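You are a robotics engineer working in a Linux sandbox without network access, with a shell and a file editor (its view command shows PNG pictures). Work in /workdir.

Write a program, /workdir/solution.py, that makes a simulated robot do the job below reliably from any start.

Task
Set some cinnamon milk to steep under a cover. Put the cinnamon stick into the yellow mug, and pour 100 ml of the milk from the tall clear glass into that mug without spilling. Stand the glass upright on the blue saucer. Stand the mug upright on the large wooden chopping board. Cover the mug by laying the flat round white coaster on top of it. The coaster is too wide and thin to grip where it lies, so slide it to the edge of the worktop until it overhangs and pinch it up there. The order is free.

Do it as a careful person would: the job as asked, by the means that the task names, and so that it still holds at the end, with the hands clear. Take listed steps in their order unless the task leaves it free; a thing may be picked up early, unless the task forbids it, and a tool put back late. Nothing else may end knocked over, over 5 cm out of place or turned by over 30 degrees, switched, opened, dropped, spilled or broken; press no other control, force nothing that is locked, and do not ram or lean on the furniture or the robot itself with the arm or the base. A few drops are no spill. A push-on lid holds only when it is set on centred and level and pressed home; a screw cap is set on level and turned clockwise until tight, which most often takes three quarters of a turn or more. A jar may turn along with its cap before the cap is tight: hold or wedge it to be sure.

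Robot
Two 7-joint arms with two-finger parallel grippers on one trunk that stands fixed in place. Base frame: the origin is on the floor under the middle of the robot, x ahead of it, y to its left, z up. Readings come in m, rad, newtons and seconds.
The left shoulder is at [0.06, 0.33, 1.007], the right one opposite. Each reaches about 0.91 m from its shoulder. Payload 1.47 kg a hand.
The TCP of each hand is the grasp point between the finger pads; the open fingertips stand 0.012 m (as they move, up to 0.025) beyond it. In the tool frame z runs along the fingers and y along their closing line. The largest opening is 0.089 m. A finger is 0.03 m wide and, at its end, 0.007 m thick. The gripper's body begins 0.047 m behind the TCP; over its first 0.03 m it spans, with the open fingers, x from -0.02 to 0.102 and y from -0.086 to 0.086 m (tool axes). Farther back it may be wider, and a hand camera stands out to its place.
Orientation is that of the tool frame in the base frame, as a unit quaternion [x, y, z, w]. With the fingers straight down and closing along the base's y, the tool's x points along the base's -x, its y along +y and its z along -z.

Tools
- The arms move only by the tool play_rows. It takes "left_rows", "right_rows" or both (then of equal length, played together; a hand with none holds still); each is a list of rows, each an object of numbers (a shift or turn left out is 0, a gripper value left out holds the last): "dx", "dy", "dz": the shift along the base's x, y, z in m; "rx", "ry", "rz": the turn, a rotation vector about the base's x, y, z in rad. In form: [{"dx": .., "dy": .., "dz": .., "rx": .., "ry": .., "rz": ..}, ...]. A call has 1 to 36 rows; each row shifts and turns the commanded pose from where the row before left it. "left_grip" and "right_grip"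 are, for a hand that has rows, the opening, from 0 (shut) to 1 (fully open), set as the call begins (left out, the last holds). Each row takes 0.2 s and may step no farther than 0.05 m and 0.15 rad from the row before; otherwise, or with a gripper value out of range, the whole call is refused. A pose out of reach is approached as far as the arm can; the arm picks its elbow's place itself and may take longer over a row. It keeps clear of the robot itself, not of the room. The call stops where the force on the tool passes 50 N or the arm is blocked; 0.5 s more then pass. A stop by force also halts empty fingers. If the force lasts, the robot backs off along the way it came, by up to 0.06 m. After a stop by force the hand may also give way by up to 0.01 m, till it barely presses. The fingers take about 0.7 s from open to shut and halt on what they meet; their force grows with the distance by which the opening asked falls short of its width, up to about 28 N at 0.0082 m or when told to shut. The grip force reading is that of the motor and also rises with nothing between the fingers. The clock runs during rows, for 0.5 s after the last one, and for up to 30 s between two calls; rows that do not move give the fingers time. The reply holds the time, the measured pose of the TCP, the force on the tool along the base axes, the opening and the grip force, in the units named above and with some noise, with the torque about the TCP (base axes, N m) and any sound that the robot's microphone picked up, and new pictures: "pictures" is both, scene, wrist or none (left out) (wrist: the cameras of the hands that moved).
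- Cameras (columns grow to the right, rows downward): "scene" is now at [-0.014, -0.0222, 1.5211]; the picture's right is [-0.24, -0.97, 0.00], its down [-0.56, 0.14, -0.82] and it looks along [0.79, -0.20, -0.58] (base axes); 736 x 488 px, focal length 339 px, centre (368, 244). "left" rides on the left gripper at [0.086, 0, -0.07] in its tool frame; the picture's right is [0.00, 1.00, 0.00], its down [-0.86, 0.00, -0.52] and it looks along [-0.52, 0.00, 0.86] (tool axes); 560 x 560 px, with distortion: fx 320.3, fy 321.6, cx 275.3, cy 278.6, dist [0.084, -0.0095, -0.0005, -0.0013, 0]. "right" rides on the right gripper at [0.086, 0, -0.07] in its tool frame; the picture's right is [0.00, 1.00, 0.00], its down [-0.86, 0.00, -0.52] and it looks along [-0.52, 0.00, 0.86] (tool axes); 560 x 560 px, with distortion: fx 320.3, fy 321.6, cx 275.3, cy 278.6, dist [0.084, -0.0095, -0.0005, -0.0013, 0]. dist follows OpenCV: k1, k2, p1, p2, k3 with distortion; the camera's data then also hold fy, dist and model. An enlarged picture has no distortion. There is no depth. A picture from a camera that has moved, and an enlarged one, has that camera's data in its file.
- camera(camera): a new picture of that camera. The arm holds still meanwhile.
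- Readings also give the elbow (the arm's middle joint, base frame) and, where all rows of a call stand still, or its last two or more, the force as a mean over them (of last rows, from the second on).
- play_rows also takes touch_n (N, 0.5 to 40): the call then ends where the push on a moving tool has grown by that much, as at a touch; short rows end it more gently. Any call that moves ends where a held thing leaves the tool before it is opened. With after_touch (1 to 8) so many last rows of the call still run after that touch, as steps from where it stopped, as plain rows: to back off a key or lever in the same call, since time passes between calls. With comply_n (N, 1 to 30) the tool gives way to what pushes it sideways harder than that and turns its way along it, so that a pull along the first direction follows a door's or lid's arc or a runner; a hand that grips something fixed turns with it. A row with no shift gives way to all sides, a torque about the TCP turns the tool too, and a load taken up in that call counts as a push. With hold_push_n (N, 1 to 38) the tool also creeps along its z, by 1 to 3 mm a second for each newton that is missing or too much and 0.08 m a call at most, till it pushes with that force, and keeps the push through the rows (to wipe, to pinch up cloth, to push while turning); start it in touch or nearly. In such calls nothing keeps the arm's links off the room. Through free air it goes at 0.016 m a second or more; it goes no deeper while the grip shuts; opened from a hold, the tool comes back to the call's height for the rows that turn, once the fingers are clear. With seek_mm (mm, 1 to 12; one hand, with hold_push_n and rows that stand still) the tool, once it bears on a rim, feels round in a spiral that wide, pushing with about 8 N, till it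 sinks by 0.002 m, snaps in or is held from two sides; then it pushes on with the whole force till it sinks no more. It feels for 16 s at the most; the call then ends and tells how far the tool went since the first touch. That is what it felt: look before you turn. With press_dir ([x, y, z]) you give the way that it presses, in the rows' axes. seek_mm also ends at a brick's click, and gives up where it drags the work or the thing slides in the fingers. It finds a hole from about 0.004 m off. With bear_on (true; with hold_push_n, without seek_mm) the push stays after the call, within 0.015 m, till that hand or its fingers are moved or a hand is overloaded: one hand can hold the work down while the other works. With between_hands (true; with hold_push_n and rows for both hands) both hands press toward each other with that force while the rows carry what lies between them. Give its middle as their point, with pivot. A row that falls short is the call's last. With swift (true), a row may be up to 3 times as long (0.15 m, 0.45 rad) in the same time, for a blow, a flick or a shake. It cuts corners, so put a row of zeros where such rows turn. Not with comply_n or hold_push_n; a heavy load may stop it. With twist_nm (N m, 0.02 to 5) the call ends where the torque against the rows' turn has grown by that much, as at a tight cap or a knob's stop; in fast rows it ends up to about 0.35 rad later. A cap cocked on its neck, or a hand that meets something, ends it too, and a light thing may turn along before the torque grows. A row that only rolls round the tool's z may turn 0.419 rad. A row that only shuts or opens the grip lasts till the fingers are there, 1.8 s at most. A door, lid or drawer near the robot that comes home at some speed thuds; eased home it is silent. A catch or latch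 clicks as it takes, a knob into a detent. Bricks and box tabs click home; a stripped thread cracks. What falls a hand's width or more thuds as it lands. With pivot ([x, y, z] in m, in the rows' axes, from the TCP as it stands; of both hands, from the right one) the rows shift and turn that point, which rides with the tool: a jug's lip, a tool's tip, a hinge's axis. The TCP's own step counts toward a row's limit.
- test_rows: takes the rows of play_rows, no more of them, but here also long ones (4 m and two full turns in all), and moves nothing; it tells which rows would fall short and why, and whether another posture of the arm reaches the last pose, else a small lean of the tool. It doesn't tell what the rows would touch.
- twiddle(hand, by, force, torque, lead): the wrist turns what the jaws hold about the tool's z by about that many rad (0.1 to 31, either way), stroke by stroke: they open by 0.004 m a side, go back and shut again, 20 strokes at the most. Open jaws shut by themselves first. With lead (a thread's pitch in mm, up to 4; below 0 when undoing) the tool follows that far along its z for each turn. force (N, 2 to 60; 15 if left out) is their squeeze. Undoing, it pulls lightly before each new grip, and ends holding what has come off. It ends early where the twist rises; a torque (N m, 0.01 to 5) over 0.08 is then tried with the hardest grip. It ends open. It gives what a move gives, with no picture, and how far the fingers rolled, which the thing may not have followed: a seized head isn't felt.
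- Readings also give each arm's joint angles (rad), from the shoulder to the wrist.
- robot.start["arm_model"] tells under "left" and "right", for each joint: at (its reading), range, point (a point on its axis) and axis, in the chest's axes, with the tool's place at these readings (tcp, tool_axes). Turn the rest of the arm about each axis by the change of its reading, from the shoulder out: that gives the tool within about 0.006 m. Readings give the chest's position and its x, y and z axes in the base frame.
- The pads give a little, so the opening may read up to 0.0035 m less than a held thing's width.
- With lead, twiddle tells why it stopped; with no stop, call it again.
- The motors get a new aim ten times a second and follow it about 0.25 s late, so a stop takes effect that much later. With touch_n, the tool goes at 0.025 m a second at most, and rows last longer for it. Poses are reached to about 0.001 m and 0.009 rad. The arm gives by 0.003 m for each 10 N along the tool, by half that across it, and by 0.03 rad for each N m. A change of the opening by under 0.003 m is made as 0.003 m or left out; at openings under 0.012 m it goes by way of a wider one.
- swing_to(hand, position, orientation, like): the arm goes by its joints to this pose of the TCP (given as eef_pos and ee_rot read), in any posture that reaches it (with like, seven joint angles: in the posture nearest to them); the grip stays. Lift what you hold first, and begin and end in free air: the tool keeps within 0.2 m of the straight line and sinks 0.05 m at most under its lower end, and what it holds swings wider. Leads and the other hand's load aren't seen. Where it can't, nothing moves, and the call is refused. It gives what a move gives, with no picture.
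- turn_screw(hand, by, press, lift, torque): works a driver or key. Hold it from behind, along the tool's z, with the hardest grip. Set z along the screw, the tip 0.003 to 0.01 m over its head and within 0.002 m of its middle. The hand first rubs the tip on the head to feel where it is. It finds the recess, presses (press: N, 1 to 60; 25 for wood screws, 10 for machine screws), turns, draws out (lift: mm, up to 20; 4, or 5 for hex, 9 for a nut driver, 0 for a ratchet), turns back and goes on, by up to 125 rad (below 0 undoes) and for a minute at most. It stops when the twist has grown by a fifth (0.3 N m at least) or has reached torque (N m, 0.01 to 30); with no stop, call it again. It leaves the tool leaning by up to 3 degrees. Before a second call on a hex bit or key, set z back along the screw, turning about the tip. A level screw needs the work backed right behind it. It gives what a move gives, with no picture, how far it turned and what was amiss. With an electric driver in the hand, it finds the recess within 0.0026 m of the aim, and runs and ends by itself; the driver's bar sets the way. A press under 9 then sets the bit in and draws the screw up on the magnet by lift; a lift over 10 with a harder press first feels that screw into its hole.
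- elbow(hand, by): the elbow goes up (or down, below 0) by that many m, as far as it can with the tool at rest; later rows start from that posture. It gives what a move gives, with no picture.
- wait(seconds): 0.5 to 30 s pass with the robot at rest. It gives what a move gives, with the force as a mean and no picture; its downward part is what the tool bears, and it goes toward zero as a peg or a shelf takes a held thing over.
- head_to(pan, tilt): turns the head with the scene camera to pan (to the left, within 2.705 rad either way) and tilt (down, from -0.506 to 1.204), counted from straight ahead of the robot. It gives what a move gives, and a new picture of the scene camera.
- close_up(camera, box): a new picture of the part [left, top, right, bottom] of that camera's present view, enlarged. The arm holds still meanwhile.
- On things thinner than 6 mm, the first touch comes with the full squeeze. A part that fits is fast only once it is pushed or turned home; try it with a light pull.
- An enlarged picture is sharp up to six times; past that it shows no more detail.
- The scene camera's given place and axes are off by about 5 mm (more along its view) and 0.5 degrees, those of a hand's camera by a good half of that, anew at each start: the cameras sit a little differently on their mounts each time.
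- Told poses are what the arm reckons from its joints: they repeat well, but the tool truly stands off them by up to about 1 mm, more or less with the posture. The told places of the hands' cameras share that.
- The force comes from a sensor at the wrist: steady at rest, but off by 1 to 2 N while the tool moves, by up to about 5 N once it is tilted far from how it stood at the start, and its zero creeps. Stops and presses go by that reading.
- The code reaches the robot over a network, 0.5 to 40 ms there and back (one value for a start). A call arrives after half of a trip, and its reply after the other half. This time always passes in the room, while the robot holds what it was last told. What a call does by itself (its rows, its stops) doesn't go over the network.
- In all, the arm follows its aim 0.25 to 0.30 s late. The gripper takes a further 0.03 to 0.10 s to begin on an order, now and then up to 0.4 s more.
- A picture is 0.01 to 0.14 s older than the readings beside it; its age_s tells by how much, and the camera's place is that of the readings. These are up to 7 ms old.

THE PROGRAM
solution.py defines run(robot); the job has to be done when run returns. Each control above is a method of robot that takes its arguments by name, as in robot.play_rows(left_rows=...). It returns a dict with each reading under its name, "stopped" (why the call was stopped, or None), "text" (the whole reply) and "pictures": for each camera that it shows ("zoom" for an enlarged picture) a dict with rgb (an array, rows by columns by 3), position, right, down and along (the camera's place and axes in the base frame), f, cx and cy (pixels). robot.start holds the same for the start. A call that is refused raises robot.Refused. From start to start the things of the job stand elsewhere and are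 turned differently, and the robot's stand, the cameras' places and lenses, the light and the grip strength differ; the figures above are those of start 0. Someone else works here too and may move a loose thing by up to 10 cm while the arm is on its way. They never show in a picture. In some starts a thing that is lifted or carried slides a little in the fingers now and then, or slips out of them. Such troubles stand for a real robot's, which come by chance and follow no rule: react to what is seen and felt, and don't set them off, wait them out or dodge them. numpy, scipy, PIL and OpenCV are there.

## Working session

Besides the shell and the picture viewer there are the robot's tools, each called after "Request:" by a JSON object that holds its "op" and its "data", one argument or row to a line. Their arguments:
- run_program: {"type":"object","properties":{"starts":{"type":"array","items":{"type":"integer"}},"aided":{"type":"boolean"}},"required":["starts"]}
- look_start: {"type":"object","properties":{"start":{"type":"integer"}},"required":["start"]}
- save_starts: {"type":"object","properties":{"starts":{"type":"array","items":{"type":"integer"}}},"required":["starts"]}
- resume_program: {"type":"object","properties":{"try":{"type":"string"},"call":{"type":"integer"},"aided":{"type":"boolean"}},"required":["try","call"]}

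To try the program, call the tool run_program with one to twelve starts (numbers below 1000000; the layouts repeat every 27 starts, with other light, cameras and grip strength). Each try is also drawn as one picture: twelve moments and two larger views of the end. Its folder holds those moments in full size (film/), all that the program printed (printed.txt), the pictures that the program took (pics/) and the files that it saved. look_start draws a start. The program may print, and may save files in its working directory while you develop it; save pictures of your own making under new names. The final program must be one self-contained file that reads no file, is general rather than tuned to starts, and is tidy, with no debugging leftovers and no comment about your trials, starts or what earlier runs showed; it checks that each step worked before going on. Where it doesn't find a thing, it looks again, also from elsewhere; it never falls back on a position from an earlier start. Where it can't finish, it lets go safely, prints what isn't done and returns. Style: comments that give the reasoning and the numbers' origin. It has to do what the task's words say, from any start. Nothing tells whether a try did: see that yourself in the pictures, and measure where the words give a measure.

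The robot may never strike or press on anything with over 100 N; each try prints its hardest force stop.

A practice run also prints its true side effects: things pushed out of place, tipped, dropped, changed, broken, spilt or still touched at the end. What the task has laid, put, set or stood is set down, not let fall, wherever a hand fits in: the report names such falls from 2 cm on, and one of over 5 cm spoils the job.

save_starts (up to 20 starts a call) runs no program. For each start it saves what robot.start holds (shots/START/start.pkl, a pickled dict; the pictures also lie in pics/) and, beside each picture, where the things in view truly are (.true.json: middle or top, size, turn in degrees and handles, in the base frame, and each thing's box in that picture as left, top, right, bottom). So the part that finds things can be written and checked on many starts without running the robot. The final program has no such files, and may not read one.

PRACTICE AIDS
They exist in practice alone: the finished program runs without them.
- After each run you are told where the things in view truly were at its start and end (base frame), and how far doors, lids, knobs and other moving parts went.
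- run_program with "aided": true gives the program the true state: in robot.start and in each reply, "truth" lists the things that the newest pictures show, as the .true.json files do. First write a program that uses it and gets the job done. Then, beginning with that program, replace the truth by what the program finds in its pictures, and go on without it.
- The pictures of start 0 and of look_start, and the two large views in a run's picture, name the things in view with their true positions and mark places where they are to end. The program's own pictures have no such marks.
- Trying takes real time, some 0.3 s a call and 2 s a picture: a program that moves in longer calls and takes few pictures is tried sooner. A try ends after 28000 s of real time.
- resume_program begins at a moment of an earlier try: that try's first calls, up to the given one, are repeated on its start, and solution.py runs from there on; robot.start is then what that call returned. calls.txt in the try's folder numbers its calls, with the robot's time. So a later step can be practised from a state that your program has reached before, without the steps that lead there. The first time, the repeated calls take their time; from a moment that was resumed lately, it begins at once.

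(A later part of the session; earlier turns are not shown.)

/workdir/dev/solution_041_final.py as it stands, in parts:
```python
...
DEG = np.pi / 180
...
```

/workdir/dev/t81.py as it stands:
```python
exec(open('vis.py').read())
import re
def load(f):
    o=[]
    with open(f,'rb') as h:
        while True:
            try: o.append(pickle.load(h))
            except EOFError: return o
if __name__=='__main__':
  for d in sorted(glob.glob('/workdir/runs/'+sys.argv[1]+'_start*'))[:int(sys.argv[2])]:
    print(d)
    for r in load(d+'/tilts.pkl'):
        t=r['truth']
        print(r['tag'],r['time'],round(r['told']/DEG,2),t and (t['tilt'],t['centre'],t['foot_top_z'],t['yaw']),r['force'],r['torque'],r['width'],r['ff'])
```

View /workdir/v/a.png

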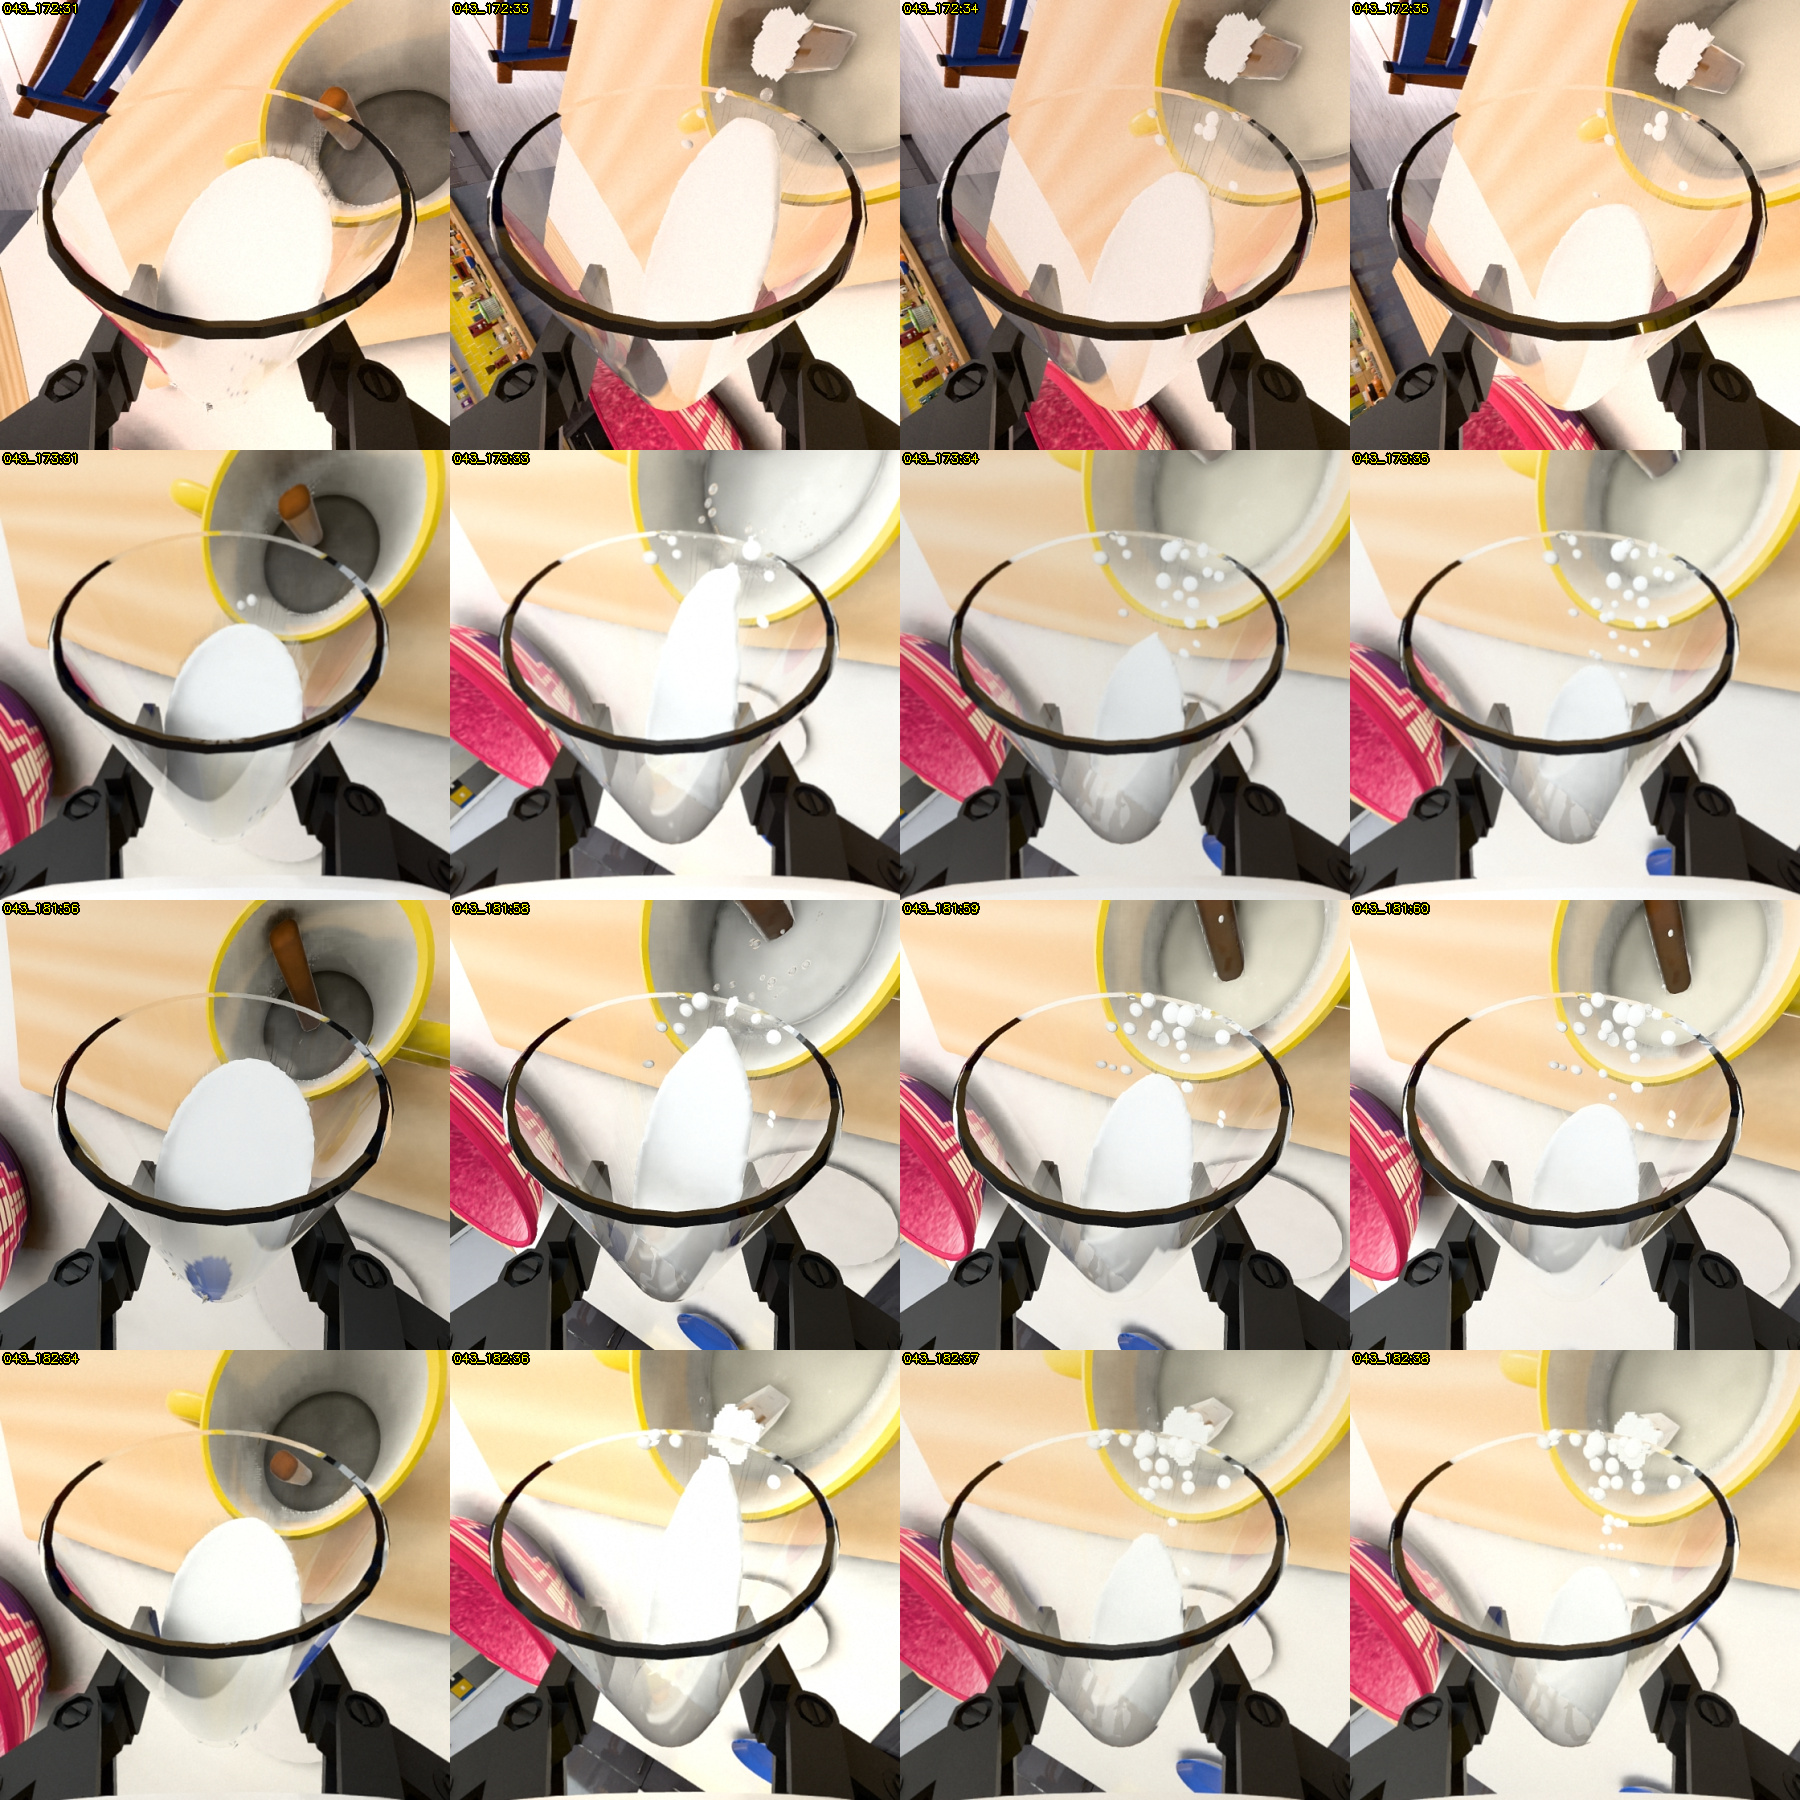

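```bash
cd /workdir/dev; export OMP_NUM_THREADS=1; cat > tl.py <<'EOF'
exec(open('t40.py').read().split("if __name__")[0])
def load(f):
    o=[]
    with open(f,'rb') as h:
        while True:
            try: o.append(pickle.load(h))
            except EOFError: return o
def offset(rs):
    ds=np.arange(-8,8,0.01); ll=np.zeros_like(ds)
    for r in rs:
        t=r['truth']
        if not t: continue
        ll+=-np.maximum(np.abs(r['told']/DEG+ds-t['tilt'])-0.5,0)**2/(2*0.05**2)
    w=np.exp(ll-ll.max()); return (w*ds).sum()/w.sum(),ll.max()
EOF
sed -i '1,3d' t84.py; sed -i '1i exec(open("tl.py").read())' t84.py; python t84.py
```

```text
172 [  0.83 171.37  65.13 -10.06   0.53  -6.86   0.4   -5.93   0.41   2.75   0.66]
173 [ -0.5  133.25  32.86 -14.33   0.71  -3.9    0.42  -2.36   0.52   5.53   0.57]
174 [  0.36  94.18  59.89 -15.08   0.51  -9.06   0.29  -8.88   0.49  -8.98   0.56]
175 [  0.19 180.79  77.72  -6.84   0.82 -11.     0.59  -9.57   0.78   2.12   0.87]
176 [  0.28 136.7   27.91 -14.14   0.69  -4.41   0.36  -2.06   0.58   3.9    0.6 ]
177 [  0.37 143.87  41.5   -6.45   0.54  -5.32   0.41  -5.45   0.51   2.24   0.48]
178 [  0.38 164.04  61.68 -11.44   0.68 -11.32   0.43  -7.46   0.34   1.85   0.76]
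179 [  0.09 181.74  80.17  -6.13   0.68  -9.5    0.31  -7.57   0.38   1.55   0.81]
181 [  0.13 161.42  57.86  -7.16   0.72  -3.47   0.76  -1.96   0.8    4.68   0.91]
182 [ -0.12 133.78  35.76  -9.65   0.78  -6.85   0.42  -5.34   0.38   2.31   0.38]
183 [-0.32 89.66 78.47 -7.71  0.71 -9.93  0.62 -6.37  0.68 -5.09  0.83]
[  0.1529 144.6169  56.2675  -9.9092   0.6704  -7.4197   0.4562  -5.7221   0.5345   1.1706   0.6751] [ 0.3501 30.056  18.1867  3.2279  0.0974  2.7555  0.137   2.5363  0.1531  4.1279  0.1651]
```

```bash
cd /workdir; ls; wc -l src/*.py solution.py; diff -r src dev/src_041 && echo same; cat build.py
```

```text
build.py
dev
pics
runs
shots
solution.py
src
start0
v
    48 src/a_head.py
   114 src/b_geometry.py
   232 src/c_plan.py
   531 src/d_moves.py
   117 src/e1_view.py
   238 src/e2_find.py
   179 src/e3_fit.py
   257 src/e4_eyes.py
   104 src/f_body.py
   583 src/g_job.py
  2467 solution.py
  4870 total
same
import sys,re
mode=sys.argv[1]
R=lambda f:open('/workdir/'+f).read()
parts=[R('src/'+f) for f in('a_head.py','b_geometry.py','c_plan.py','d_moves.py')]
if mode=='aided': parts+=[R('dev/aided_eyes.py')]
else: parts+=[R('src/'+f) for f in('e1_view.py','e2_find.py','e3_fit.py','e4_eyes.py')]
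parts+=[R('src/f_body.py'),R('src/g_job.py')]
s=parts[0].rstrip("\n")+"\n\n\n"+'\n\n\n'.join(p.strip('\n') for p in parts[1:])+'\n'
if mode=='final':
    s=''.join(l for l in s.splitlines(True) if not re.match(r'\s*trace\(',l))
else:
    s+='''

np.set_printoptions(precision=4,suppress=True,linewidth=170)
def trace(*a):
    t=" ".join(map(str,[round(float(x),4) if isinstance(x,float) else x for x in a]))
    open("trace.txt","a").write(t+"\\n")
'''
    if mode=='dev': s+=R('dev/logger.py')
    for f in sys.argv[2:]: s+=R(f)
open('/workdir/solution.py','w').write(s)
compile(s,'solution','exec'); print(len(s.splitlines()),'lines')
```

```bash
cd /workdir; cat src/g_job.py
```

```text
# ---------------------------------------------------------------------------------------------
# The job
# ---------------------------------------------------------------------------------------------

# What a hand holds, with the choices that have been made for it.
Held = namedtuple("Held", "name hand choice")

UNDONE = {"mug": "the mug is not on the board", "milk": "the milk is not poured",
          "glass": "the glass is not on the saucer", "stick": "the stick is not in the mug",
          "coaster": "the mug is not covered"}


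class Job:
    def __init__(self, robot):
        self.body = Body(robot)
        self.eyes = Eyes(self.body)
        self.scene = self.eyes.scene
        self.moves = Moves(self.scene, self.body.arms)
        self.busy = set(HANDS)      # the arms that are not parked
        self.held = None
        self.tried = []             # the orientations in which the present step has been begun
        self.stick_let_go = False   # whether the stick has been let go inside the mug

    # ----- getting about -----

    def planner(self, hand, leeway=0.0, **further):
        arms, other = self.body.arms, HANDS[1 - HANDS.index(hand)]
        resting = robot_obstacles(arms, hand, parked(arms[other], other, self.scene))
        return Planner(hand, arms[hand], {**self.scene.obstacles(), **resting, **further}, leeway)

    def plans(self, stages, breadth, hands=HANDS):
        """Plans for a whole step, by either arm from any posture, best first."""
        return sorted((plan for hand in hands for plan in
                       self.planner(hand).search(stages, self.body.joints(hand), {}, True, breadth)),
                      key=lambda plan: plan.cost)

    def onward(self, hand, stages, choice):
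        """The legs and choices of the next stage, such that the later ones can follow from it."""
        # A fresh look may put a thing a few millimetres nearer to the hand than it was planned for.
        joints = self.body.joints(hand)
        for breadth, leeway in ((20, 0.0), (120, 0.0), (120, 0.005)):
            plans = self.planner(hand, leeway).search(stages, joints, choice, False, breadth)
            if plans:
                return plans[0].stages[0]
        raise Trouble(f"the {hand} arm has no clear way on from where it is")

    def way_to(self, hand, joints):
        """Postures through which an arm can swing clear to the given one, or None."""
        start, plain = self.body.joints(hand), self.planner(hand)
        # Things may be moved unseen, so a way higher than the tallest of them comes first.
        high = self.planner(hand, unseen=self.scene.slab(0.0, 2.0, TOP + GLASS_HEIGHT))
        ends_high = high.clearance(np.array([start, joints]), OPEN).min() > 0
        return ends_high and high.swing_way(start, joints) or plain.swing_way(start, joints)

    def park(self, hands=HANDS):
        for hand in hands:
            if hand in self.busy:
                way = self.way_to(hand, parked(self.body.arms[hand], hand, self.scene))
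                if not way:
                    raise Trouble(f"the {hand} arm has no clear way back")
                for posture in way:
                    self.body.swing(hand, posture)
                self.busy.discard(hand)

    def begin(self, stages, hands=HANDS):
        """Swing the best-placed arm to where a step begins, with the other one parked."""
        for breadth in (30, 150):
            for plan in self.plans(stages, breadth, hands):
                way = self.way_to(plan.hand, plan.first)
                if way:
                    self.park([hand for hand in HANDS if hand != plan.hand])
                    self.busy.add(plan.hand)
                    self.body.grip(plan.hand, plan.stages[0][0][0].width)
                    for posture in way:
                        self.body.swing(plan.hand, posture)
                    trace("begin", plan.hand, plan.cost, plan.first, len(way))
                    return plan.hand
        raise NoWay("neither arm has a clear way")

    # ----- looking about -----

    def look_out(self, point, wanted=(), hands=HANDS):
        """Look down at a point with a hand's camera. Returns the names of the things that show."""
        try:
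            return self.eyes.look_round(self.begin([partial(self.moves.look_out, point)], hands), wanted)
        except NoWay:
            return set()

    def survey(self):
        """Find everything afresh: with the head, then from close above, then along the whole worktop."""
        scene = self.scene
        self.park()
        glimpsed = self.eyes.survey()
        wanted = set(FINDERS) - ({"stick"} if scene.spiced else set())
        # Over the open worktop each hand's camera also gets a clear sight of its own fingers.
        for hand in HANDS:
            for depth in (0.28, 0.36):
                if not self.eyes.calibrated(hand):
                    wanted -= self.look_out(scene.spot(scene.middle, depth), wanted, [hand])
        for name in FINDERS:
            if name in wanted and name in scene.things:
                wanted -= self.look_out(scene.things[name].foot, wanted)
        for aside in (0.15, -0.15, 0.42, -0.42):
            for depth in (0.12, 0.32):
                if wanted:
                    wanted -= self.look_out(scene.spot(scene.middle + aside, depth), wanted)
        scene.missing = wanted - glimpsed - ({"mug"} if scene.covered() else set())
        # A stick that was let go in the mug and lies nowhere else is hidden by the mug's wall.
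        if "stick" in scene.missing and self.stick_let_go:
            scene.spice()

    def find(self, hand, name):
        """Look at a thing that has to be there. Returns by how much its place has changed."""
        change = self.eyes.look_at(hand, name)
        if change is None:
            raise Trouble(f"the {name} is not where it was")
        return change

    def moved(self, hand, name):
        """Whether what the held thing is brought to has moved; the hand may well hide it."""
        return (self.eyes.look_at(hand, name, (self.held.name, self.held.choice["grip"])) or 0.0) > 0.02

    # ----- taking hold -----

    def reach(self, name, stages):
        """Do a step's first stage, which ends just before a thing, and see that it is still there."""
        stages = [partial(self.moves.afresh, list(self.tried), stages[0])] + stages[1:]
        hand = self.begin(stages)
        self.tried.append(self.body.pose(hand)[1])
        self.eyes.look_round(hand)
        for _ in range(3):
            legs, choice = self.onward(hand, stages, {})
            self.body.move(hand, legs)
            if self.find(hand, name) < 0.02:
                return hand, choice
        raise Trouble(f"the {name} does not stay where it is seen")

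    def close_on(self, hand, name, choice):
        # The full squeeze comes 0.0082 under a thing's width. Asking for no less than that keeps
        # the jaws from shoving the thing about, should it slip from between them.
        found = self.body.grip(hand, WIDTHS[name] - 0.011)
        trace("grip", name, found, self.body.readings[hand + "_finger_force"])
        if abs(found - WIDTHS[name] + 0.001) > 0.0045:
            raise Trouble(f"the jaws shut to {found:.3f} m, which is not the {name}")
        self.held = Held(name, hand, choice)
        self.body.trail = [self.body.shifted(hand, 0)]

    def still_held(self):
        name, hand, _ = self.held
        if abs(self.body.width(hand) - WIDTHS[name] + 0.001) > 0.0045:
            self.held = None
            raise Trouble(f"the {name} has slipped out of the fingers")

    def let_go(self, hand, opening):
        self.body.grip(hand, opening)
        self.held = None

    # ----- the mug and the glass -----

    def regard(self, hand, name, choice):
        """See how the held vessel sits in the fingers now."""
        self.still_held()
        seen = self.eyes.seat(hand, name, choice["grip"])
        grip, (place, frame) = seen or choice["grip"], self.body.pose(hand)
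        choice = {**choice, "grip": grip, "seen": bool(seen), "foot": place + frame @ grip.foot,
                  "azimuth": bearing(frame @ grip.frame[:, 0])}
        self.held = Held(name, hand, choice)
        return choice

    def secure(self, hand, name, choice, limits=(0.016, 7 * DEG)):
        """As regard, but a vessel that has slid or turned far is not taken any further."""
        choice = self.regard(hand, name, choice)
        if not choice["seen"] or any(slip(choice["first grip"], choice["grip"]) > limits):
            raise Trouble(f"the {name} has slid in the fingers")
        return choice

    def unshifted(self, hand, name, choice):
        """For pouring, any slide is too much: the glass may also have turned by more than can be seen."""
        return self.secure(hand, name, choice, (0.003, 1 * DEG))

    def gauge(self, hand):
        """Measure the milk in the glass before the hand, from higher up if need be."""
        for _ in range(3):
            if self.eyes.gauge(hand):
                return True
            self.body.move(hand, [self.body.shifted(hand, UP * 0.02)])
        return False

    def pick_vessel(self, name, later):
        take = partial(self.moves.take_vessel, name)
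        hand, choice = self.reach(name, [partial(self.moves.reach_vessel, name), take] + later)
        if name == "glass" and not self.gauge(hand) and self.scene.milk is None:
            raise Trouble("the milk's surface does not show")
        (before, around), choice = self.onward(hand, [take] + later, choice)
        self.body.move(hand, [before])
        if self.body.feel(hand, [around], 6.0):
            raise Trouble(f"the fingers met something on their way round the {name}")
        self.body.move(hand, [around])
        self.close_on(hand, name, choice)
        upright, choice = choice["grip"].frame, self.regard(hand, name, choice)
        choice["first grip"] = choice["grip"]._replace(frame=upright)
        self.body.move(hand, [self.body.shifted(hand, UP * 0.02)], CAREFUL)
        return hand, self.secure(hand, name, choice)

    def up_to_saucer(self, hand, legs, grip):
        """The legs as far as to where a carried vessel comes next to the saucer, or None if it does not."""
        saucer, last = self.scene.things.get("saucer"), self.body.shifted(hand, 0)

        def gap(leg):
            return flat(leg.place + leg.frame @ grip.foot - saucer.foot) - SAUCER_RADIUS - MUG_RADIUS

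        if saucer and gap(last) > 0.025:
            for done, (start, end) in enumerate(zip([last] + legs, legs)):
                shift, spin = end.place - start.place, turn_between(start.frame, end.frame)
                for share in np.linspace(0, 1, 100):
                    part = end._replace(place=start.place + share * shift,
                                        frame=turn(share * spin) @ start.frame)
                    if gap(part) < 0.01:
                        return legs[:done] + [part]
        return None

    def convey(self, hand, name, stages, choice, check):
        """Carry a vessel through a stage, all but its last leg, and check it on the way.

        A vessel that slips lands and drags, which changes the force by about its weight, 3 N. One
        that only slides lower would push the light saucer along unfelt, so it is checked before that.
        """
        for _ in range(7):
            legs, planned = self.onward(hand, stages, choice)
            partway = self.up_to_saucer(hand, legs[:-1], choice["grip"])
            jolted = self.body.feel(hand, partway or legs[:-1], 2.8)
            trace("convey", name, jolted, self.body.readings["time_s"], self.body.readings[hand + "_force"], self.body.readings[hand + "_finger_force"])
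            if not jolted and not partway:
                return check(hand, name, planned), planned["foot"]
            self.body.call("wait", seconds=1.0)
            choice = check(hand, name, choice)
        raise Trouble(f"the {name} keeps meeting something")

    def stand(self, hand, name, spot, choice):
        """Lower the held vessel onto a spot and leave it there."""
        axes = turn(UP * choice["azimuth"])
        over, under = (carrying(choice["grip"], spot + UP * rise, axes, 0) for rise in (0.012, -0.012))
        self.body.feel(hand, [over], 2.8)
        if not self.body.feel(hand, [under], 2.5, 0.0015):
            raise Trouble(f"the {name} met nothing to stand on")
        # The ground is met within 0.003 of the reckoned height; the saucer's rim is 0.013 over its well.
        if self.body.pose(hand)[0][2] > over.place[2] - 0.005:
            self.body.move(hand, [self.body.shifted(hand, UP * 0.01)], CAREFUL)
            raise Trouble(f"the {name} met something on its way down")
        trace("stood", name, self.body.pose(hand)[0] - under.place - UP * 0.012, self.body.readings[hand + "_force"])
        self.leave(hand, name, spot, choice)

    def leave(self, hand, name, spot, choice):
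        """Let go of a standing vessel, withdraw, and see that it stays."""
        self.eyes.expect(name, Thing(spot, choice["azimuth"] + choice["handle"]))
        self.let_go(hand, OPEN)
        legs, _ = self.onward(hand, [partial(self.moves.leave_vessel, name)],
                              {**choice, "leg": self.body.shifted(hand, 0)})
        self.body.move(hand, legs[:1], CAREFUL)
        self.body.move(hand, [self.body.shifted(hand, UP * 0.04)])
        self.find(hand, name)
        if name == "glass":
            self.gauge(hand)
        self.body.move(hand, legs[1:])

    def put_stages(self, name, spots):
        return [partial(self.moves.put_vessel, name, spots), partial(self.moves.leave_vessel, name)]

    def deliver(self, hand, name, spots, base, choice):
        """Take the held vessel to the best of the spots on a base, which may have been moved meanwhile."""
        for _ in range(3):
            choice, aim = self.convey(hand, name, self.put_stages(name, spots()), choice, self.secure)
            if not self.moved(hand, base):
                spot = min((spot for spot, _ in spots()), key=lambda spot: flat(spot - aim))
                return self.stand(hand, name, spot, choice)
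        raise Trouble(f"the {base} does not stay where it is seen")

    def mug_to_board(self):
        hand, choice = self.pick_vessel("mug", self.put_stages("mug", self.moves.board_spots()))
        self.deliver(hand, "mug", self.moves.board_spots, "board", choice)

    def glass_to_saucer(self):
        hand, choice = self.pick_vessel("glass", self.put_stages("glass", self.moves.saucer_spots()))
        self.deliver(hand, "glass", self.moves.saucer_spots, "saucer", choice)

    # ----- pouring -----

    def tilt(self, hand, choice):
        return np.arccos(min(1.0, (self.body.pose(hand)[1] @ choice["grip"].frame)[2, 2]))

    def tip(self, hand, choice, end, knee=MOST_TILT):
        """Turn the glass about its lip: 12 degrees a second, but 3.5 beyond a knee, where milk runs."""
        start = self.tilt(hand, choice)
< truncated lines 294-295 >
...s < max(start, end))]
        # Going back is done twice as fast, which cuts the stream off cleanly.
        tilts = np.r_[tilts if end > start else tilts[::-2], end]
        self.body.move(hand, [self.moves.tipped(choice, tilt) for tilt in tilts], CAREFUL, eased=False)

    def pour(self, hand, choice):
        """Tip the glass until what is to stay in it stands level with its lip."""
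        scene = self.scene
        keep = max(scene.filled - DOSE, 0.0)
        knee, end = tilt_that_keeps(scene.milk) - 9 * DEG, tilt_that_keeps(keep)
        try:
            # A last look before any milk runs.
            self.tip(hand, choice, knee, knee)
            self.unshifted(hand, "glass", choice)
            if self.moved(hand, "mug"):
                raise Trouble("the mug is no longer under the glass's lip")
            # A degree is 6 ml and the arm misses by up to half a degree; a short last move makes that up.
            self.tip(hand, choice, end - 1.5 * DEG, knee)
            trace("tilt", (end - 1.5 * DEG) / DEG, self.tilt(hand, choice) / DEG)
            self.tip(hand, choice, end, knee)
            self.body.call("wait", seconds=4.0)
            trace("tilt", end / DEG, self.tilt(hand, choice) / DEG, "keep", keep, "slant", choice["slant"] / DEG)
            scene.milk = keep
            self.tip(hand, choice, knee, knee)
            self.regard(hand, "glass", choice)
        finally:
            # A glass that has slid is righted as it sits now, or its foot would come down on the board.
            if self.held:
                self.tip(hand, {**choice, "grip": self.held.choice["grip"]}, 0.0, knee)

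    def pour_milk(self):
        """Pour and stand the glass on the saucer. Its gauging there tells whether more has to follow."""
        later = [self.moves.bring_glass, self.moves.tip_glass]
        later += self.put_stages("glass", self.moves.saucer_spots())
        hand, choice = self.pick_vessel("glass", later)
        if not self.scene.poured():
            for _ in range(3):
                choice, _ = self.convey(hand, "glass", later, choice, self.unshifted)
                if not self.moved(hand, "mug"):
                    break
            else:
                raise Trouble("the mug does not stay where it is seen")
            self.pour(hand, choice)
            choice = self.secure(hand, "glass", self.held.choice)
        self.deliver(hand, "glass", self.moves.saucer_spots, "saucer", choice)

    # ----- the stick -----

    def stick_to_mug(self):
        stages = [self.moves.reach_stick, self.moves.take_stick, self.moves.bring_stick,
                  self.moves.put_stick]
        hand, choice = self.reach("stick", stages)
        (over, down, lifted, raised), choice = self.onward(hand, stages[1:], choice)
        self.body.move(hand, [over, down._replace(place=down.place + UP * 0.008)])
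        if not self.body.feel(hand, [down._replace(place=down.place - UP * 0.006)], 3.0, 0.0012):
            raise Trouble("the fingertips did not meet the worktop beside the stick")
        trace("stick touch", self.body.pose(hand)[0] - down.place, self.body.readings[hand + "_force"])
        self.body.move(hand, [self.body.shifted(hand, UP * 0.0015)])
        self.close_on(hand, "stick", choice)
        self.body.move(hand, [lifted, raised])
        for _ in range(3):
            self.still_held()
            legs, choice = self.onward(hand, stages[2:], choice)
            self.body.move(hand, legs)
            self.still_held()
            if not self.moved(hand, "mug"):
                break
        else:
            raise Trouble("the mug does not stay where it is seen")
        (over, inside, out, high), choice = self.onward(hand, stages[3:], choice)
        self.body.move(hand, [over])
        touched = self.body.feel(hand, [inside], 2.5)
        trace("stick in", touched, self.body.pose(hand)[0] - inside.place, self.body.readings[hand + "_force"])
        if touched and self.body.pose(hand)[0][2] > inside.place[2] + 0.025:
            raise Trouble("the stick met something on its way into the mug")
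        self.let_go(hand, STICK_WIDTH + 0.007)
        self.stick_let_go = True
        del self.scene.things["stick"]
        self.body.move(hand, [out], CAREFUL)
        self.eyes.look_round(hand)
        self.body.move(hand, [high])
        if not self.scene.spiced:
            self.look_out(self.scene.things["mug"].foot)
        if not self.scene.spiced:
            raise Trouble("the stick does not show in the mug")

    # ----- the coaster -----

    def cover_stages(self):
        return [self.moves.reach_overhang, self.moves.pinch_coaster, self.moves.bring_coaster,
                self.moves.lay_coaster]

    def overhang_places(self):
        """Places along the edge from which the coaster can be pinched and laid on, with their costs."""
        scene, coaster, places = self.scene, self.scene.things["coaster"], []
        for aside in (0.0, 0.04, -0.04, 0.09, -0.09, 0.15, -0.15):
            along = coaster.foot @ scene.leftward + aside
            scene.things["coaster"] = Thing(scene.spot(along, OVERHANG_DEPTH), 0.0)
            plans = self.plans(self.cover_stages(), 12)
            if plans:
                places.append((along, plans[0].cost + 4 * abs(aside)))
        scene.things["coaster"] = coaster
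        return places

    def overhangs(self):
        """Whether the lower finger has 0.008 of room between the worktop and where it is to pinch."""
        scene = self.scene
        return scene.covered() or scene.depth(scene.things["coaster"].foot) < PINCH_RADIUS - 0.008

    def slide_coaster(self):
        stages = [self.moves.reach_coaster, partial(self.moves.slide_coaster, self.overhang_places())]
        hand, choice = self.reach("coaster", stages)
        (over, down, drawn, off, high), choice = self.onward(hand, stages[1:], choice)
        self.body.move(hand, [over])
        if not self.body.feel(hand, [down._replace(place=down.place - UP * 0.004)], 3.0, 0.0012):
            raise Trouble("the fingertips did not meet the coaster")
        trace("press", self.body.pose(hand)[0] - down.place, self.body.readings[hand + "_force"])
        # The rubber tips grip the coaster better than it grips the worktop, at any push.
        slide = self.body.shifted(hand, at_height(drawn.place - down.place, 0.0))
        stopped = self.body.play(hand, self.body.steps_through(hand, [slide], (0.01, 0.1), True),
                                 hold_push_n=6.0, press_dir=[0, 0, -1])
        trace("drawn", stopped, self.body.pose(hand)[0] - drawn.place, self.body.readings[hand + "_force"])
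        self.eyes.expect("coaster", Thing(choice["foot"], 0.0))
        self.body.move(hand, [self.body.shifted(hand, off.place - drawn.place), high])
        self.look_out(choice["foot"] + self.scene.inward * 0.03)

    def cover_mug(self):
        stages = self.cover_stages()
        hand, choice = self.reach("coaster", stages)
        if not self.overhangs():
            raise Trouble("the coaster no longer overhangs")
        (before, around, lifted), choice = self.onward(hand, stages[1:], choice)
        self.body.move(hand, [before])
        if self.body.feel(hand, [around], 3.0, 0.004):
            raise Trouble("the fingers met something on their way round the coaster")
        self.body.move(hand, [around])
        self.close_on(hand, "coaster", choice)
        self.body.move(hand, [lifted], CAREFUL)
        for _ in range(3):
            self.still_held()
            place, frame = self.body.pose(hand)
            choice = {**choice, "foot": place + frame @ choice["grip"].foot}
            legs, choice = self.onward(hand, stages[2:], choice)
            self.body.move(hand, legs, CAREFUL)
            self.still_held()
            if not self.moved(hand, "mug"):
                break
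        else:
            raise Trouble("the mug does not stay where it is seen")
        (over, laid, back, high), choice = self.onward(hand, stages[3:], choice)
        self.body.move(hand, [over], CAREFUL)
        touched = self.body.feel(hand, [laid._replace(place=laid.place - UP * 0.004)], 2.0, 0.0012)
        trace("laid", touched, self.body.pose(hand)[0] - laid.place, self.body.readings[hand + "_force"])
        if not touched:
            raise Trouble("the coaster did not meet the mug's rim")
        self.let_go(hand, 0.025)
        self.eyes.expect("coaster", Thing(self.scene.things["mug"].foot + UP * MUG_HEIGHT, 0.0))
        self.body.move(hand, [back], CAREFUL)
        self.body.move(hand, [high])

    # ----- the whole -----

    def put_down(self, passed_over):
        """Stand a held vessel on one of the nearest free spots; take the stick or the coaster back."""
        self.still_held()
        name, hand, choice = self.held
        if name in SIDE_GRIPS:
            choice = self.regard(hand, name, choice)
            spots = self.scene.free_spots(name, choice["foot"])
            # One that has slid right down to a free spot is not lifted again by so poor a hold.
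            if choice["seen"] and spots and np.linalg.norm(spots[0][0] - choice["foot"]) < 0.004:
                self.leave(hand, name, spots[0][0], choice)
            else:
                stages = self.put_stages(name, spots[passed_over:])
                choice, spot = self.convey(hand, name, stages, choice, self.regard)
                self.stand(hand, name, spot, choice)
        else:
            origin, *trail = self.body.trail
            self.body.move(hand, trail[::-1] + [origin._replace(place=origin.place + UP * 0.015)], CAREFUL)
            self.body.feel(hand, [origin], 2.5, 0.0015)
            self.let_go(hand, PINCH_OPENING)

    def clear_hands(self):
        """Put down what is held, then take the hands back and up, out of whatever they may be round."""
        for attempt in range(4):
            try:
                if self.held and attempt:
                    self.body.move(self.held.hand, [self.body.shifted(self.held.hand, UP * 0.03)], CAREFUL)
                if self.held:
                    self.put_down(attempt)
            except Exception as trouble:
                print(f"Trouble: {trouble}.")
                trace("TROUBLE", repr(trouble), __import__("traceback").format_exc() if not isinstance(trouble, Trouble) else "")
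        if self.held:
            self.body.feel(self.held.hand, [self.body.shifted(self.held.hand, -UP * 0.3)], 3.0, 0.003)
            self.let_go(self.held.hand, OPEN)
        for hand in self.busy:
            place, frame = self.body.pose(hand)
            if place[2] < HIGH - 0.02:
                wide = self.body.width(hand) > 0.05
                self.body.grip(hand, OPEN if wide else max(self.body.width(hand), 0.025))
                # Level fingers may lie under something; steep ones have nothing over them.
                if wide or frame[2, 2] > -0.2:
                    back = place + UP * 0.01 - at_height(frame[:, 2], 0) * STAND_OFF
                else:
                    back = place + UP * 0.05
                legs = [Leg(back, frame, OPEN), self.moves.overhead(hand, back, frame, OPEN)]
                self.body.move(hand, legs, CAREFUL)

    def lacks(self):
        """The parts of the job that do not hold, as far as is known."""
        scene, things = self.scene, self.scene.things

        def on(upper, lower, reach):
            return scene.knows(upper, lower) and flat(things[upper].foot - things[lower].foot) < reach

        placed = scene.knows("mug", "board") and scene.on_board(things["mug"].foot, MUG_RADIUS + 0.03)
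        # The saucer's well and the coaster's brim leave the glass and the mug 0.015 and 0.025 of play.
        holds = {"mug": placed, "milk": scene.poured(), "glass": on("glass", "saucer", 0.014),
                 "stick": scene.spiced, "coaster": on("coaster", "mug", 0.015)}
        return {part for part in holds if not holds[part]}

    def next_steps(self):
        """The steps that may come next, best first; a later one may clear the way for an earlier."""
        scene, lacks = self.scene, self.lacks()
        is_open = scene.knows("mug") and not scene.covered()
        overhangs, filled = scene.knows("coaster") and self.overhangs(), lacks - {"glass"} == {"coaster"}
        can_place = is_open and scene.knows("board")
        # As a last resort, a mug that was pushed aside on the board goes back to where it is handiest.
        astray = can_place and all(flat(spot - scene.things["mug"].foot) > 0.02
                                   for spot, _ in self.moves.board_spots())
        steps = ((self.mug_to_board, "mug" in lacks and can_place),
                 (self.stick_to_mug, "stick" in lacks and is_open and scene.knows("stick")),
                 (self.pour_milk, "milk" in lacks and is_open and scene.knows("glass", "saucer")),
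                 (self.glass_to_saucer, "glass" in lacks and scene.knows("glass", "saucer")),
                 (self.cover_mug, filled and overhangs),
                 (self.slide_coaster, is_open and scene.knows("coaster") and (filled or not overhangs)),
                 (self.mug_to_board, "mug" not in lacks and astray))
        return [step for step, due in steps if due]

    def advance(self):
        """Do the first step for which there is a way. Returns whether there was one."""
        for step in self.next_steps():
            try:
                trace("STEP", step.__name__, self.body.readings["time_s"])
                step()
                self.tried.clear()
                return True
            except NoWay:
                trace("NOWAY")
                continue
        return False

    def work(self):
        """One round: look at everything, then go on from step to step. Returns whether any was done."""
        self.clear_hands()
        self.survey()
        steps = 0
        while steps < 8 and self.advance():
            steps += 1
        return steps > 0

    def do(self):
        """Work in rounds until a fresh look leaves nothing to do; a trouble only ends its round."""
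        for _ in range(16):
            try:
                if not self.work():
                    break
            except Exception as trouble:    # also a fit that breaks down on an odd picture
                print(f"Trouble: {trouble}.")
                trace("TROUBLE", repr(trouble), self.body.readings["time_s"], __import__("traceback").format_exc() if not isinstance(trouble, Trouble) else "")
        try:
            self.clear_hands()
            self.park()
        except Exception as trouble:
            print(f"Trouble: {trouble}.")
        if self.lacks():
            print("Not done: " + "; ".join(UNDONE[part] for part in UNDONE if part in self.lacks()) + ".")
        else:
            print(f"Done: {self.scene.filled - self.scene.milk:.0f} ml of milk steep under the coaster.")


def run(robot):
    try:
        job = Job(robot)
    except Trouble as trouble:
        print(f"Nothing is done: {trouble}.")
    else:
        job.do()
```

```bash
cd /workdir; python build.py final; cmp solution.py dev/solution_041_final.py && echo identical; grep -c trace solution.py; cat dev/x_tilt.py; cat dev/logger.py; cat dev/t72.py; cat dev/t82.py; ls runs | tail -30
```

```text
2385 lines
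identical
0

# experiment: true tilt of the glass round each pour
def _note(s,hand,choice,tag,pic=False):
    if pic: s.body.call('camera',camera=hand) if False else s.eyes.seat(hand,'glass',choice['grip'])
    r=s.body.readings; t=[t for t in r.get('truth') or [] if t['name']=='tall glass']
    with open('tilts.pkl','ab') as f: pickle.dump(dict(tag=tag,time=r['time_s'],told=s.tilt(hand,choice),truth=t[0] if t else None,pose=s.body.pose(hand),joints=s.body.joints(hand),grip=tuple(choice['grip']),slant=choice['slant'],azimuth=choice['azimuth'],
        force=r[hand+'_force'],torque=r[hand+'_ft_torque'],width=s.body.width(hand),ff=r[hand+'_finger_force'],pic=_logged.n if pic else None,milk=s.scene.milk,filled=s.scene.filled),f)
def _pour(self,hand,choice):
    scene=self.scene; keep=max(scene.filled-DOSE,0.0)
    knee,end=tilt_that_keeps(scene.milk)-9*DEG,tilt_that_keeps(keep)
    try:
        for k in range(7,-1,-1):
            self.tip(hand,choice,knee-k*1.37*DEG,knee); _note(self,hand,choice,'pre')
        self.unshifted(hand,'glass',choice); _note(self,hand,choice,'knee')
        if self.moved(hand,'mug'): raise Trouble('moved')
        self.tip(hand,choice,end-1.5*DEG,knee); _note(self,hand,choice,'near')
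        trace("tilt",(end-1.5*DEG)/DEG,self.tilt(hand,choice)/DEG)
        self.tip(hand,choice,end,knee); _note(self,hand,choice,'end0')
        for k in range(4):
            self.body.call('wait',seconds=1.0); _note(self,hand,choice,'end',k==3)
        trace("tilt",end/DEG,self.tilt(hand,choice)/DEG,"keep",keep,"slant",choice["slant"]/DEG)
        scene.milk=keep
        for k in range(1,9):
            self.tip(hand,choice,end-k*1.37*DEG-1*DEG,knee); _note(self,hand,choice,'post',k in (2,5))
        self.tip(hand,choice,knee,knee)
        self.regard(hand,'glass',choice)
    finally:
        if self.held: self.tip(hand,{**choice,'grip':self.held.choice['grip']},0.0,knee)
Job.pour=_pour


# ---- development only: log every picture with the program's state, and the truth if aided
import pickle, traceback, time as _time
NAMES={'board':'large chopping board','mug':'yellow mug','glass':'tall glass','saucer':'saucer','coaster':'coaster','stick':'cinnamon stick'}
_call=Body.call; _job=[]
def _logged(s,control,**kw):
    r=_call(s,control,**kw); _logged.c+=1
    if control in('play_rows','swing_to','wait'):
        h=kw.get('hand') or ('right' if 'right_rows' in kw else 'left' if 'left_rows' in kw else (_job[0].held.hand if _job and _job[0].held else 'left'))
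        with open('moves.txt','a') as f: print(_logged.c,r['time_s'],control,h,'/'.join(x.name for x in traceback.extract_stack()[-6:-2]),r[h+'_eef_pos'],r[h+'_joint angles'],r[h+'_force'],r[h+'_gripper_width'],r[h+'_finger_force'],r['stopped'],file=f)
    for cam,p in (r.get('pictures') or {}).items():
        pic=dict(p); pic['rgb']=cv2.imencode('.png',p['rgb'])[1]; j=_job[0] if _job else None
        st=[f.name for f in traceback.extract_stack()]
        rec=dict(tag=[n for n in st if n in('look_round','look_at','seat','gauge','survey','find_worktop')][-1],stack=st[st.index('run')+1:-2],cam=cam,pic=pic,truth=r.get('truth'),time=s.readings['time_s'],
                 poses={h:s.pose(h) for h in HANDS},widths={h:s.width(h) for h in HANDS},joints={h:s.joints(h) for h in HANDS})
        if j: rec.update(prior={n:tuple(t) for n,t in j.scene.things.items()},edge=(j.scene.facing,j.scene.edge),shifts=dict(j.eyes.shifts),doubts=dict(j.eyes.doubts),
                         name=j.held and j.held.name,grip=j.held and tuple(j.held.choice['grip']))
        with open('looks.pkl','ab') as f: pickle.dump(rec,f)
        _logged.n+=1; trace('PIC',_logged.n,cam,'/'.join(rec['stack'][2:]),'t=%.1f'%rec['time'])
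    return r
_logged.n=0; _logged.c=0; Body.call=_logged
def run(robot):
    j=Job(robot); _job.append(j); j.do()
    trace('END',j.body.readings['time_s'],'cpu',_time.process_time(),{n:np.round(t.foot,4).tolist() for n,t in j.scene.things.items()})
exec(open('vis.py').read())
import re
rows=[]
for d in sorted(glob.glob('/workdir/runs/03[1-9]_start*')+glob.glob('/workdir/runs/04*_start*')):
    try: t=open(d+'/trace.txt').read()
    except: continue
    ms=list(re.finditer(r'^tilt (\S+) (\S+) keep (\S+) slant (\S+)',t,re.M))
    if not ms: continue
    m=ms[0]; end,act,keep,slant=map(float,m.groups())
    before=t[:m.start()]; after=t[m.end():ms[1].start() if len(ms)>1 else None]
    g=[(float(a),float(b)) for a,b in re.findall(r'^gauge (\S+) (\S+)',after,re.M) if float(b)>.48]
    if not g: continue
    gs=[float(a) for a,b in re.findall(r'^gauge (\S+) (\S+)',before,re.M) if float(b)>.48]
    w,f=map(float,re.findall(r'^grip glass (\S+) (\S+)',before,re.M)[-1])
    hand=re.findall(r'^begin (\w+)',before,re.M)[-1]
    s=re.search(r'seat glass \S+ \[(.*?)\] (\S+)',after); slid=np.linalg.norm(list(map(float,s.group(1).split())))
    st=re.search(r'stood glass \[(.*?)\]',after)
    rows.append((d[-12:],hand,keep,slant,act-end,w,f,slid,keep-g[0][0],gs[-1]-gs[0],float(st.group(1).split()[2]) if st else 0))
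for r in sorted(rows,key=lambda r:r[8]): print(r[0],r[1],np.round(r[2:],4))
a=np.array([r[2:] for r in rows if r[7]<0.002]); y=a[:,6]; print(len(y),y.mean(),y.std())
for i,n in enumerate('keep slant dtilt width force slid err dg stood'.split()): print(n,np.corrcoef(a[:,i],y)[0,1].round(2))
print('abs slant',np.corrcoef(np.abs(a[:,1]),y)[0,1])
X=np.c_[np.ones(len(a)),a[:,0]-60,a[:,2],(a[:,3]-0.0585)*1000,np.abs(a[:,1])-40]; c=np.linalg.lstsq(X,y,rcond=None)[0]; print(c,(y-X@c).std())
exec(open('t81.py').read().split("if __name__")[0])
def offset(rs):
    # grid posterior using tilt and height span roundings
    ds=np.arange(-8,8,0.01); ll=np.zeros_like(ds)
    for r in rs:
        t=r['truth']
        if not t: continue
        a=r['told']/DEG+ds
        ll+=-np.maximum(np.abs(a-t['tilt'])-0.5,0)**2/(2*0.05**2)
    w=np.exp(ll-ll.max()); m=(w*ds).sum()/w.sum(); return m,ll.max()
rows=[]
for d in sorted(glob.glob('/workdir/runs/'+sys.argv[1]+'_start*')):
    R=load(d+'/tilts.pkl'); tr=open(d+'/trace.txt').read()
    groups=[];
    for r in R:
        if r['tag']=='pre' and (not groups or groups[-1][-1]['tag']!='pre' or r['time']-groups[-1][-1]['time']>10): groups.append([])
        groups[-1].append(r)
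    groups=[g for g in groups if any(r['tag']=='end' for r in g)]
    for g,m in zip(groups,re.finditer(r'^tilt (\S+) (\S+) keep (\S+) slant (\S+)',tr,re.M)):
        end,act,keep,slant=map(float,m.groups()); after=tr[m.end():]
        V1=[float(a) for a,b in re.findall(r'^gauge (\S+) (\S+)',after,re.M) if float(b)>.48][0]
        s=re.findall(r'seat glass \S+ \[(.*?)\] (\S+)',after)[2]
        pre=offset([r for r in g if r['tag']=='pre']); post=offset([r for r in g if r['tag'] in('post','end')])
        mx=max(r['told'] for r in g)/DEG
        true=mx+post[0]; model=volume_kept(true*DEG)
        rows.append((keep-V1,mx-end,pre[0],post[0],true,V1,V1-model,slant))
        print(d[-3:],np.round(rows[-1],2),np.round([pre[1],post[1]],1),s)
a=np.array(rows); print(a.mean(0),a.std(0)); print(np.corrcoef(a.T)[0])
041_start1006
041_start1007
041_start1008
041_start1009
041_start1010
041_start1011
042_start161
042_start162
042_start163
042_start164
042_start165
042_start166
042_start167
042_start168
042_start169
042_start170
042_start171
042_start172
043_start172
043_start173
043_start174
043_start175
043_start176
043_start177
043_start178
043_start179
043_start180
043_start181
043_start182
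043_start183
```

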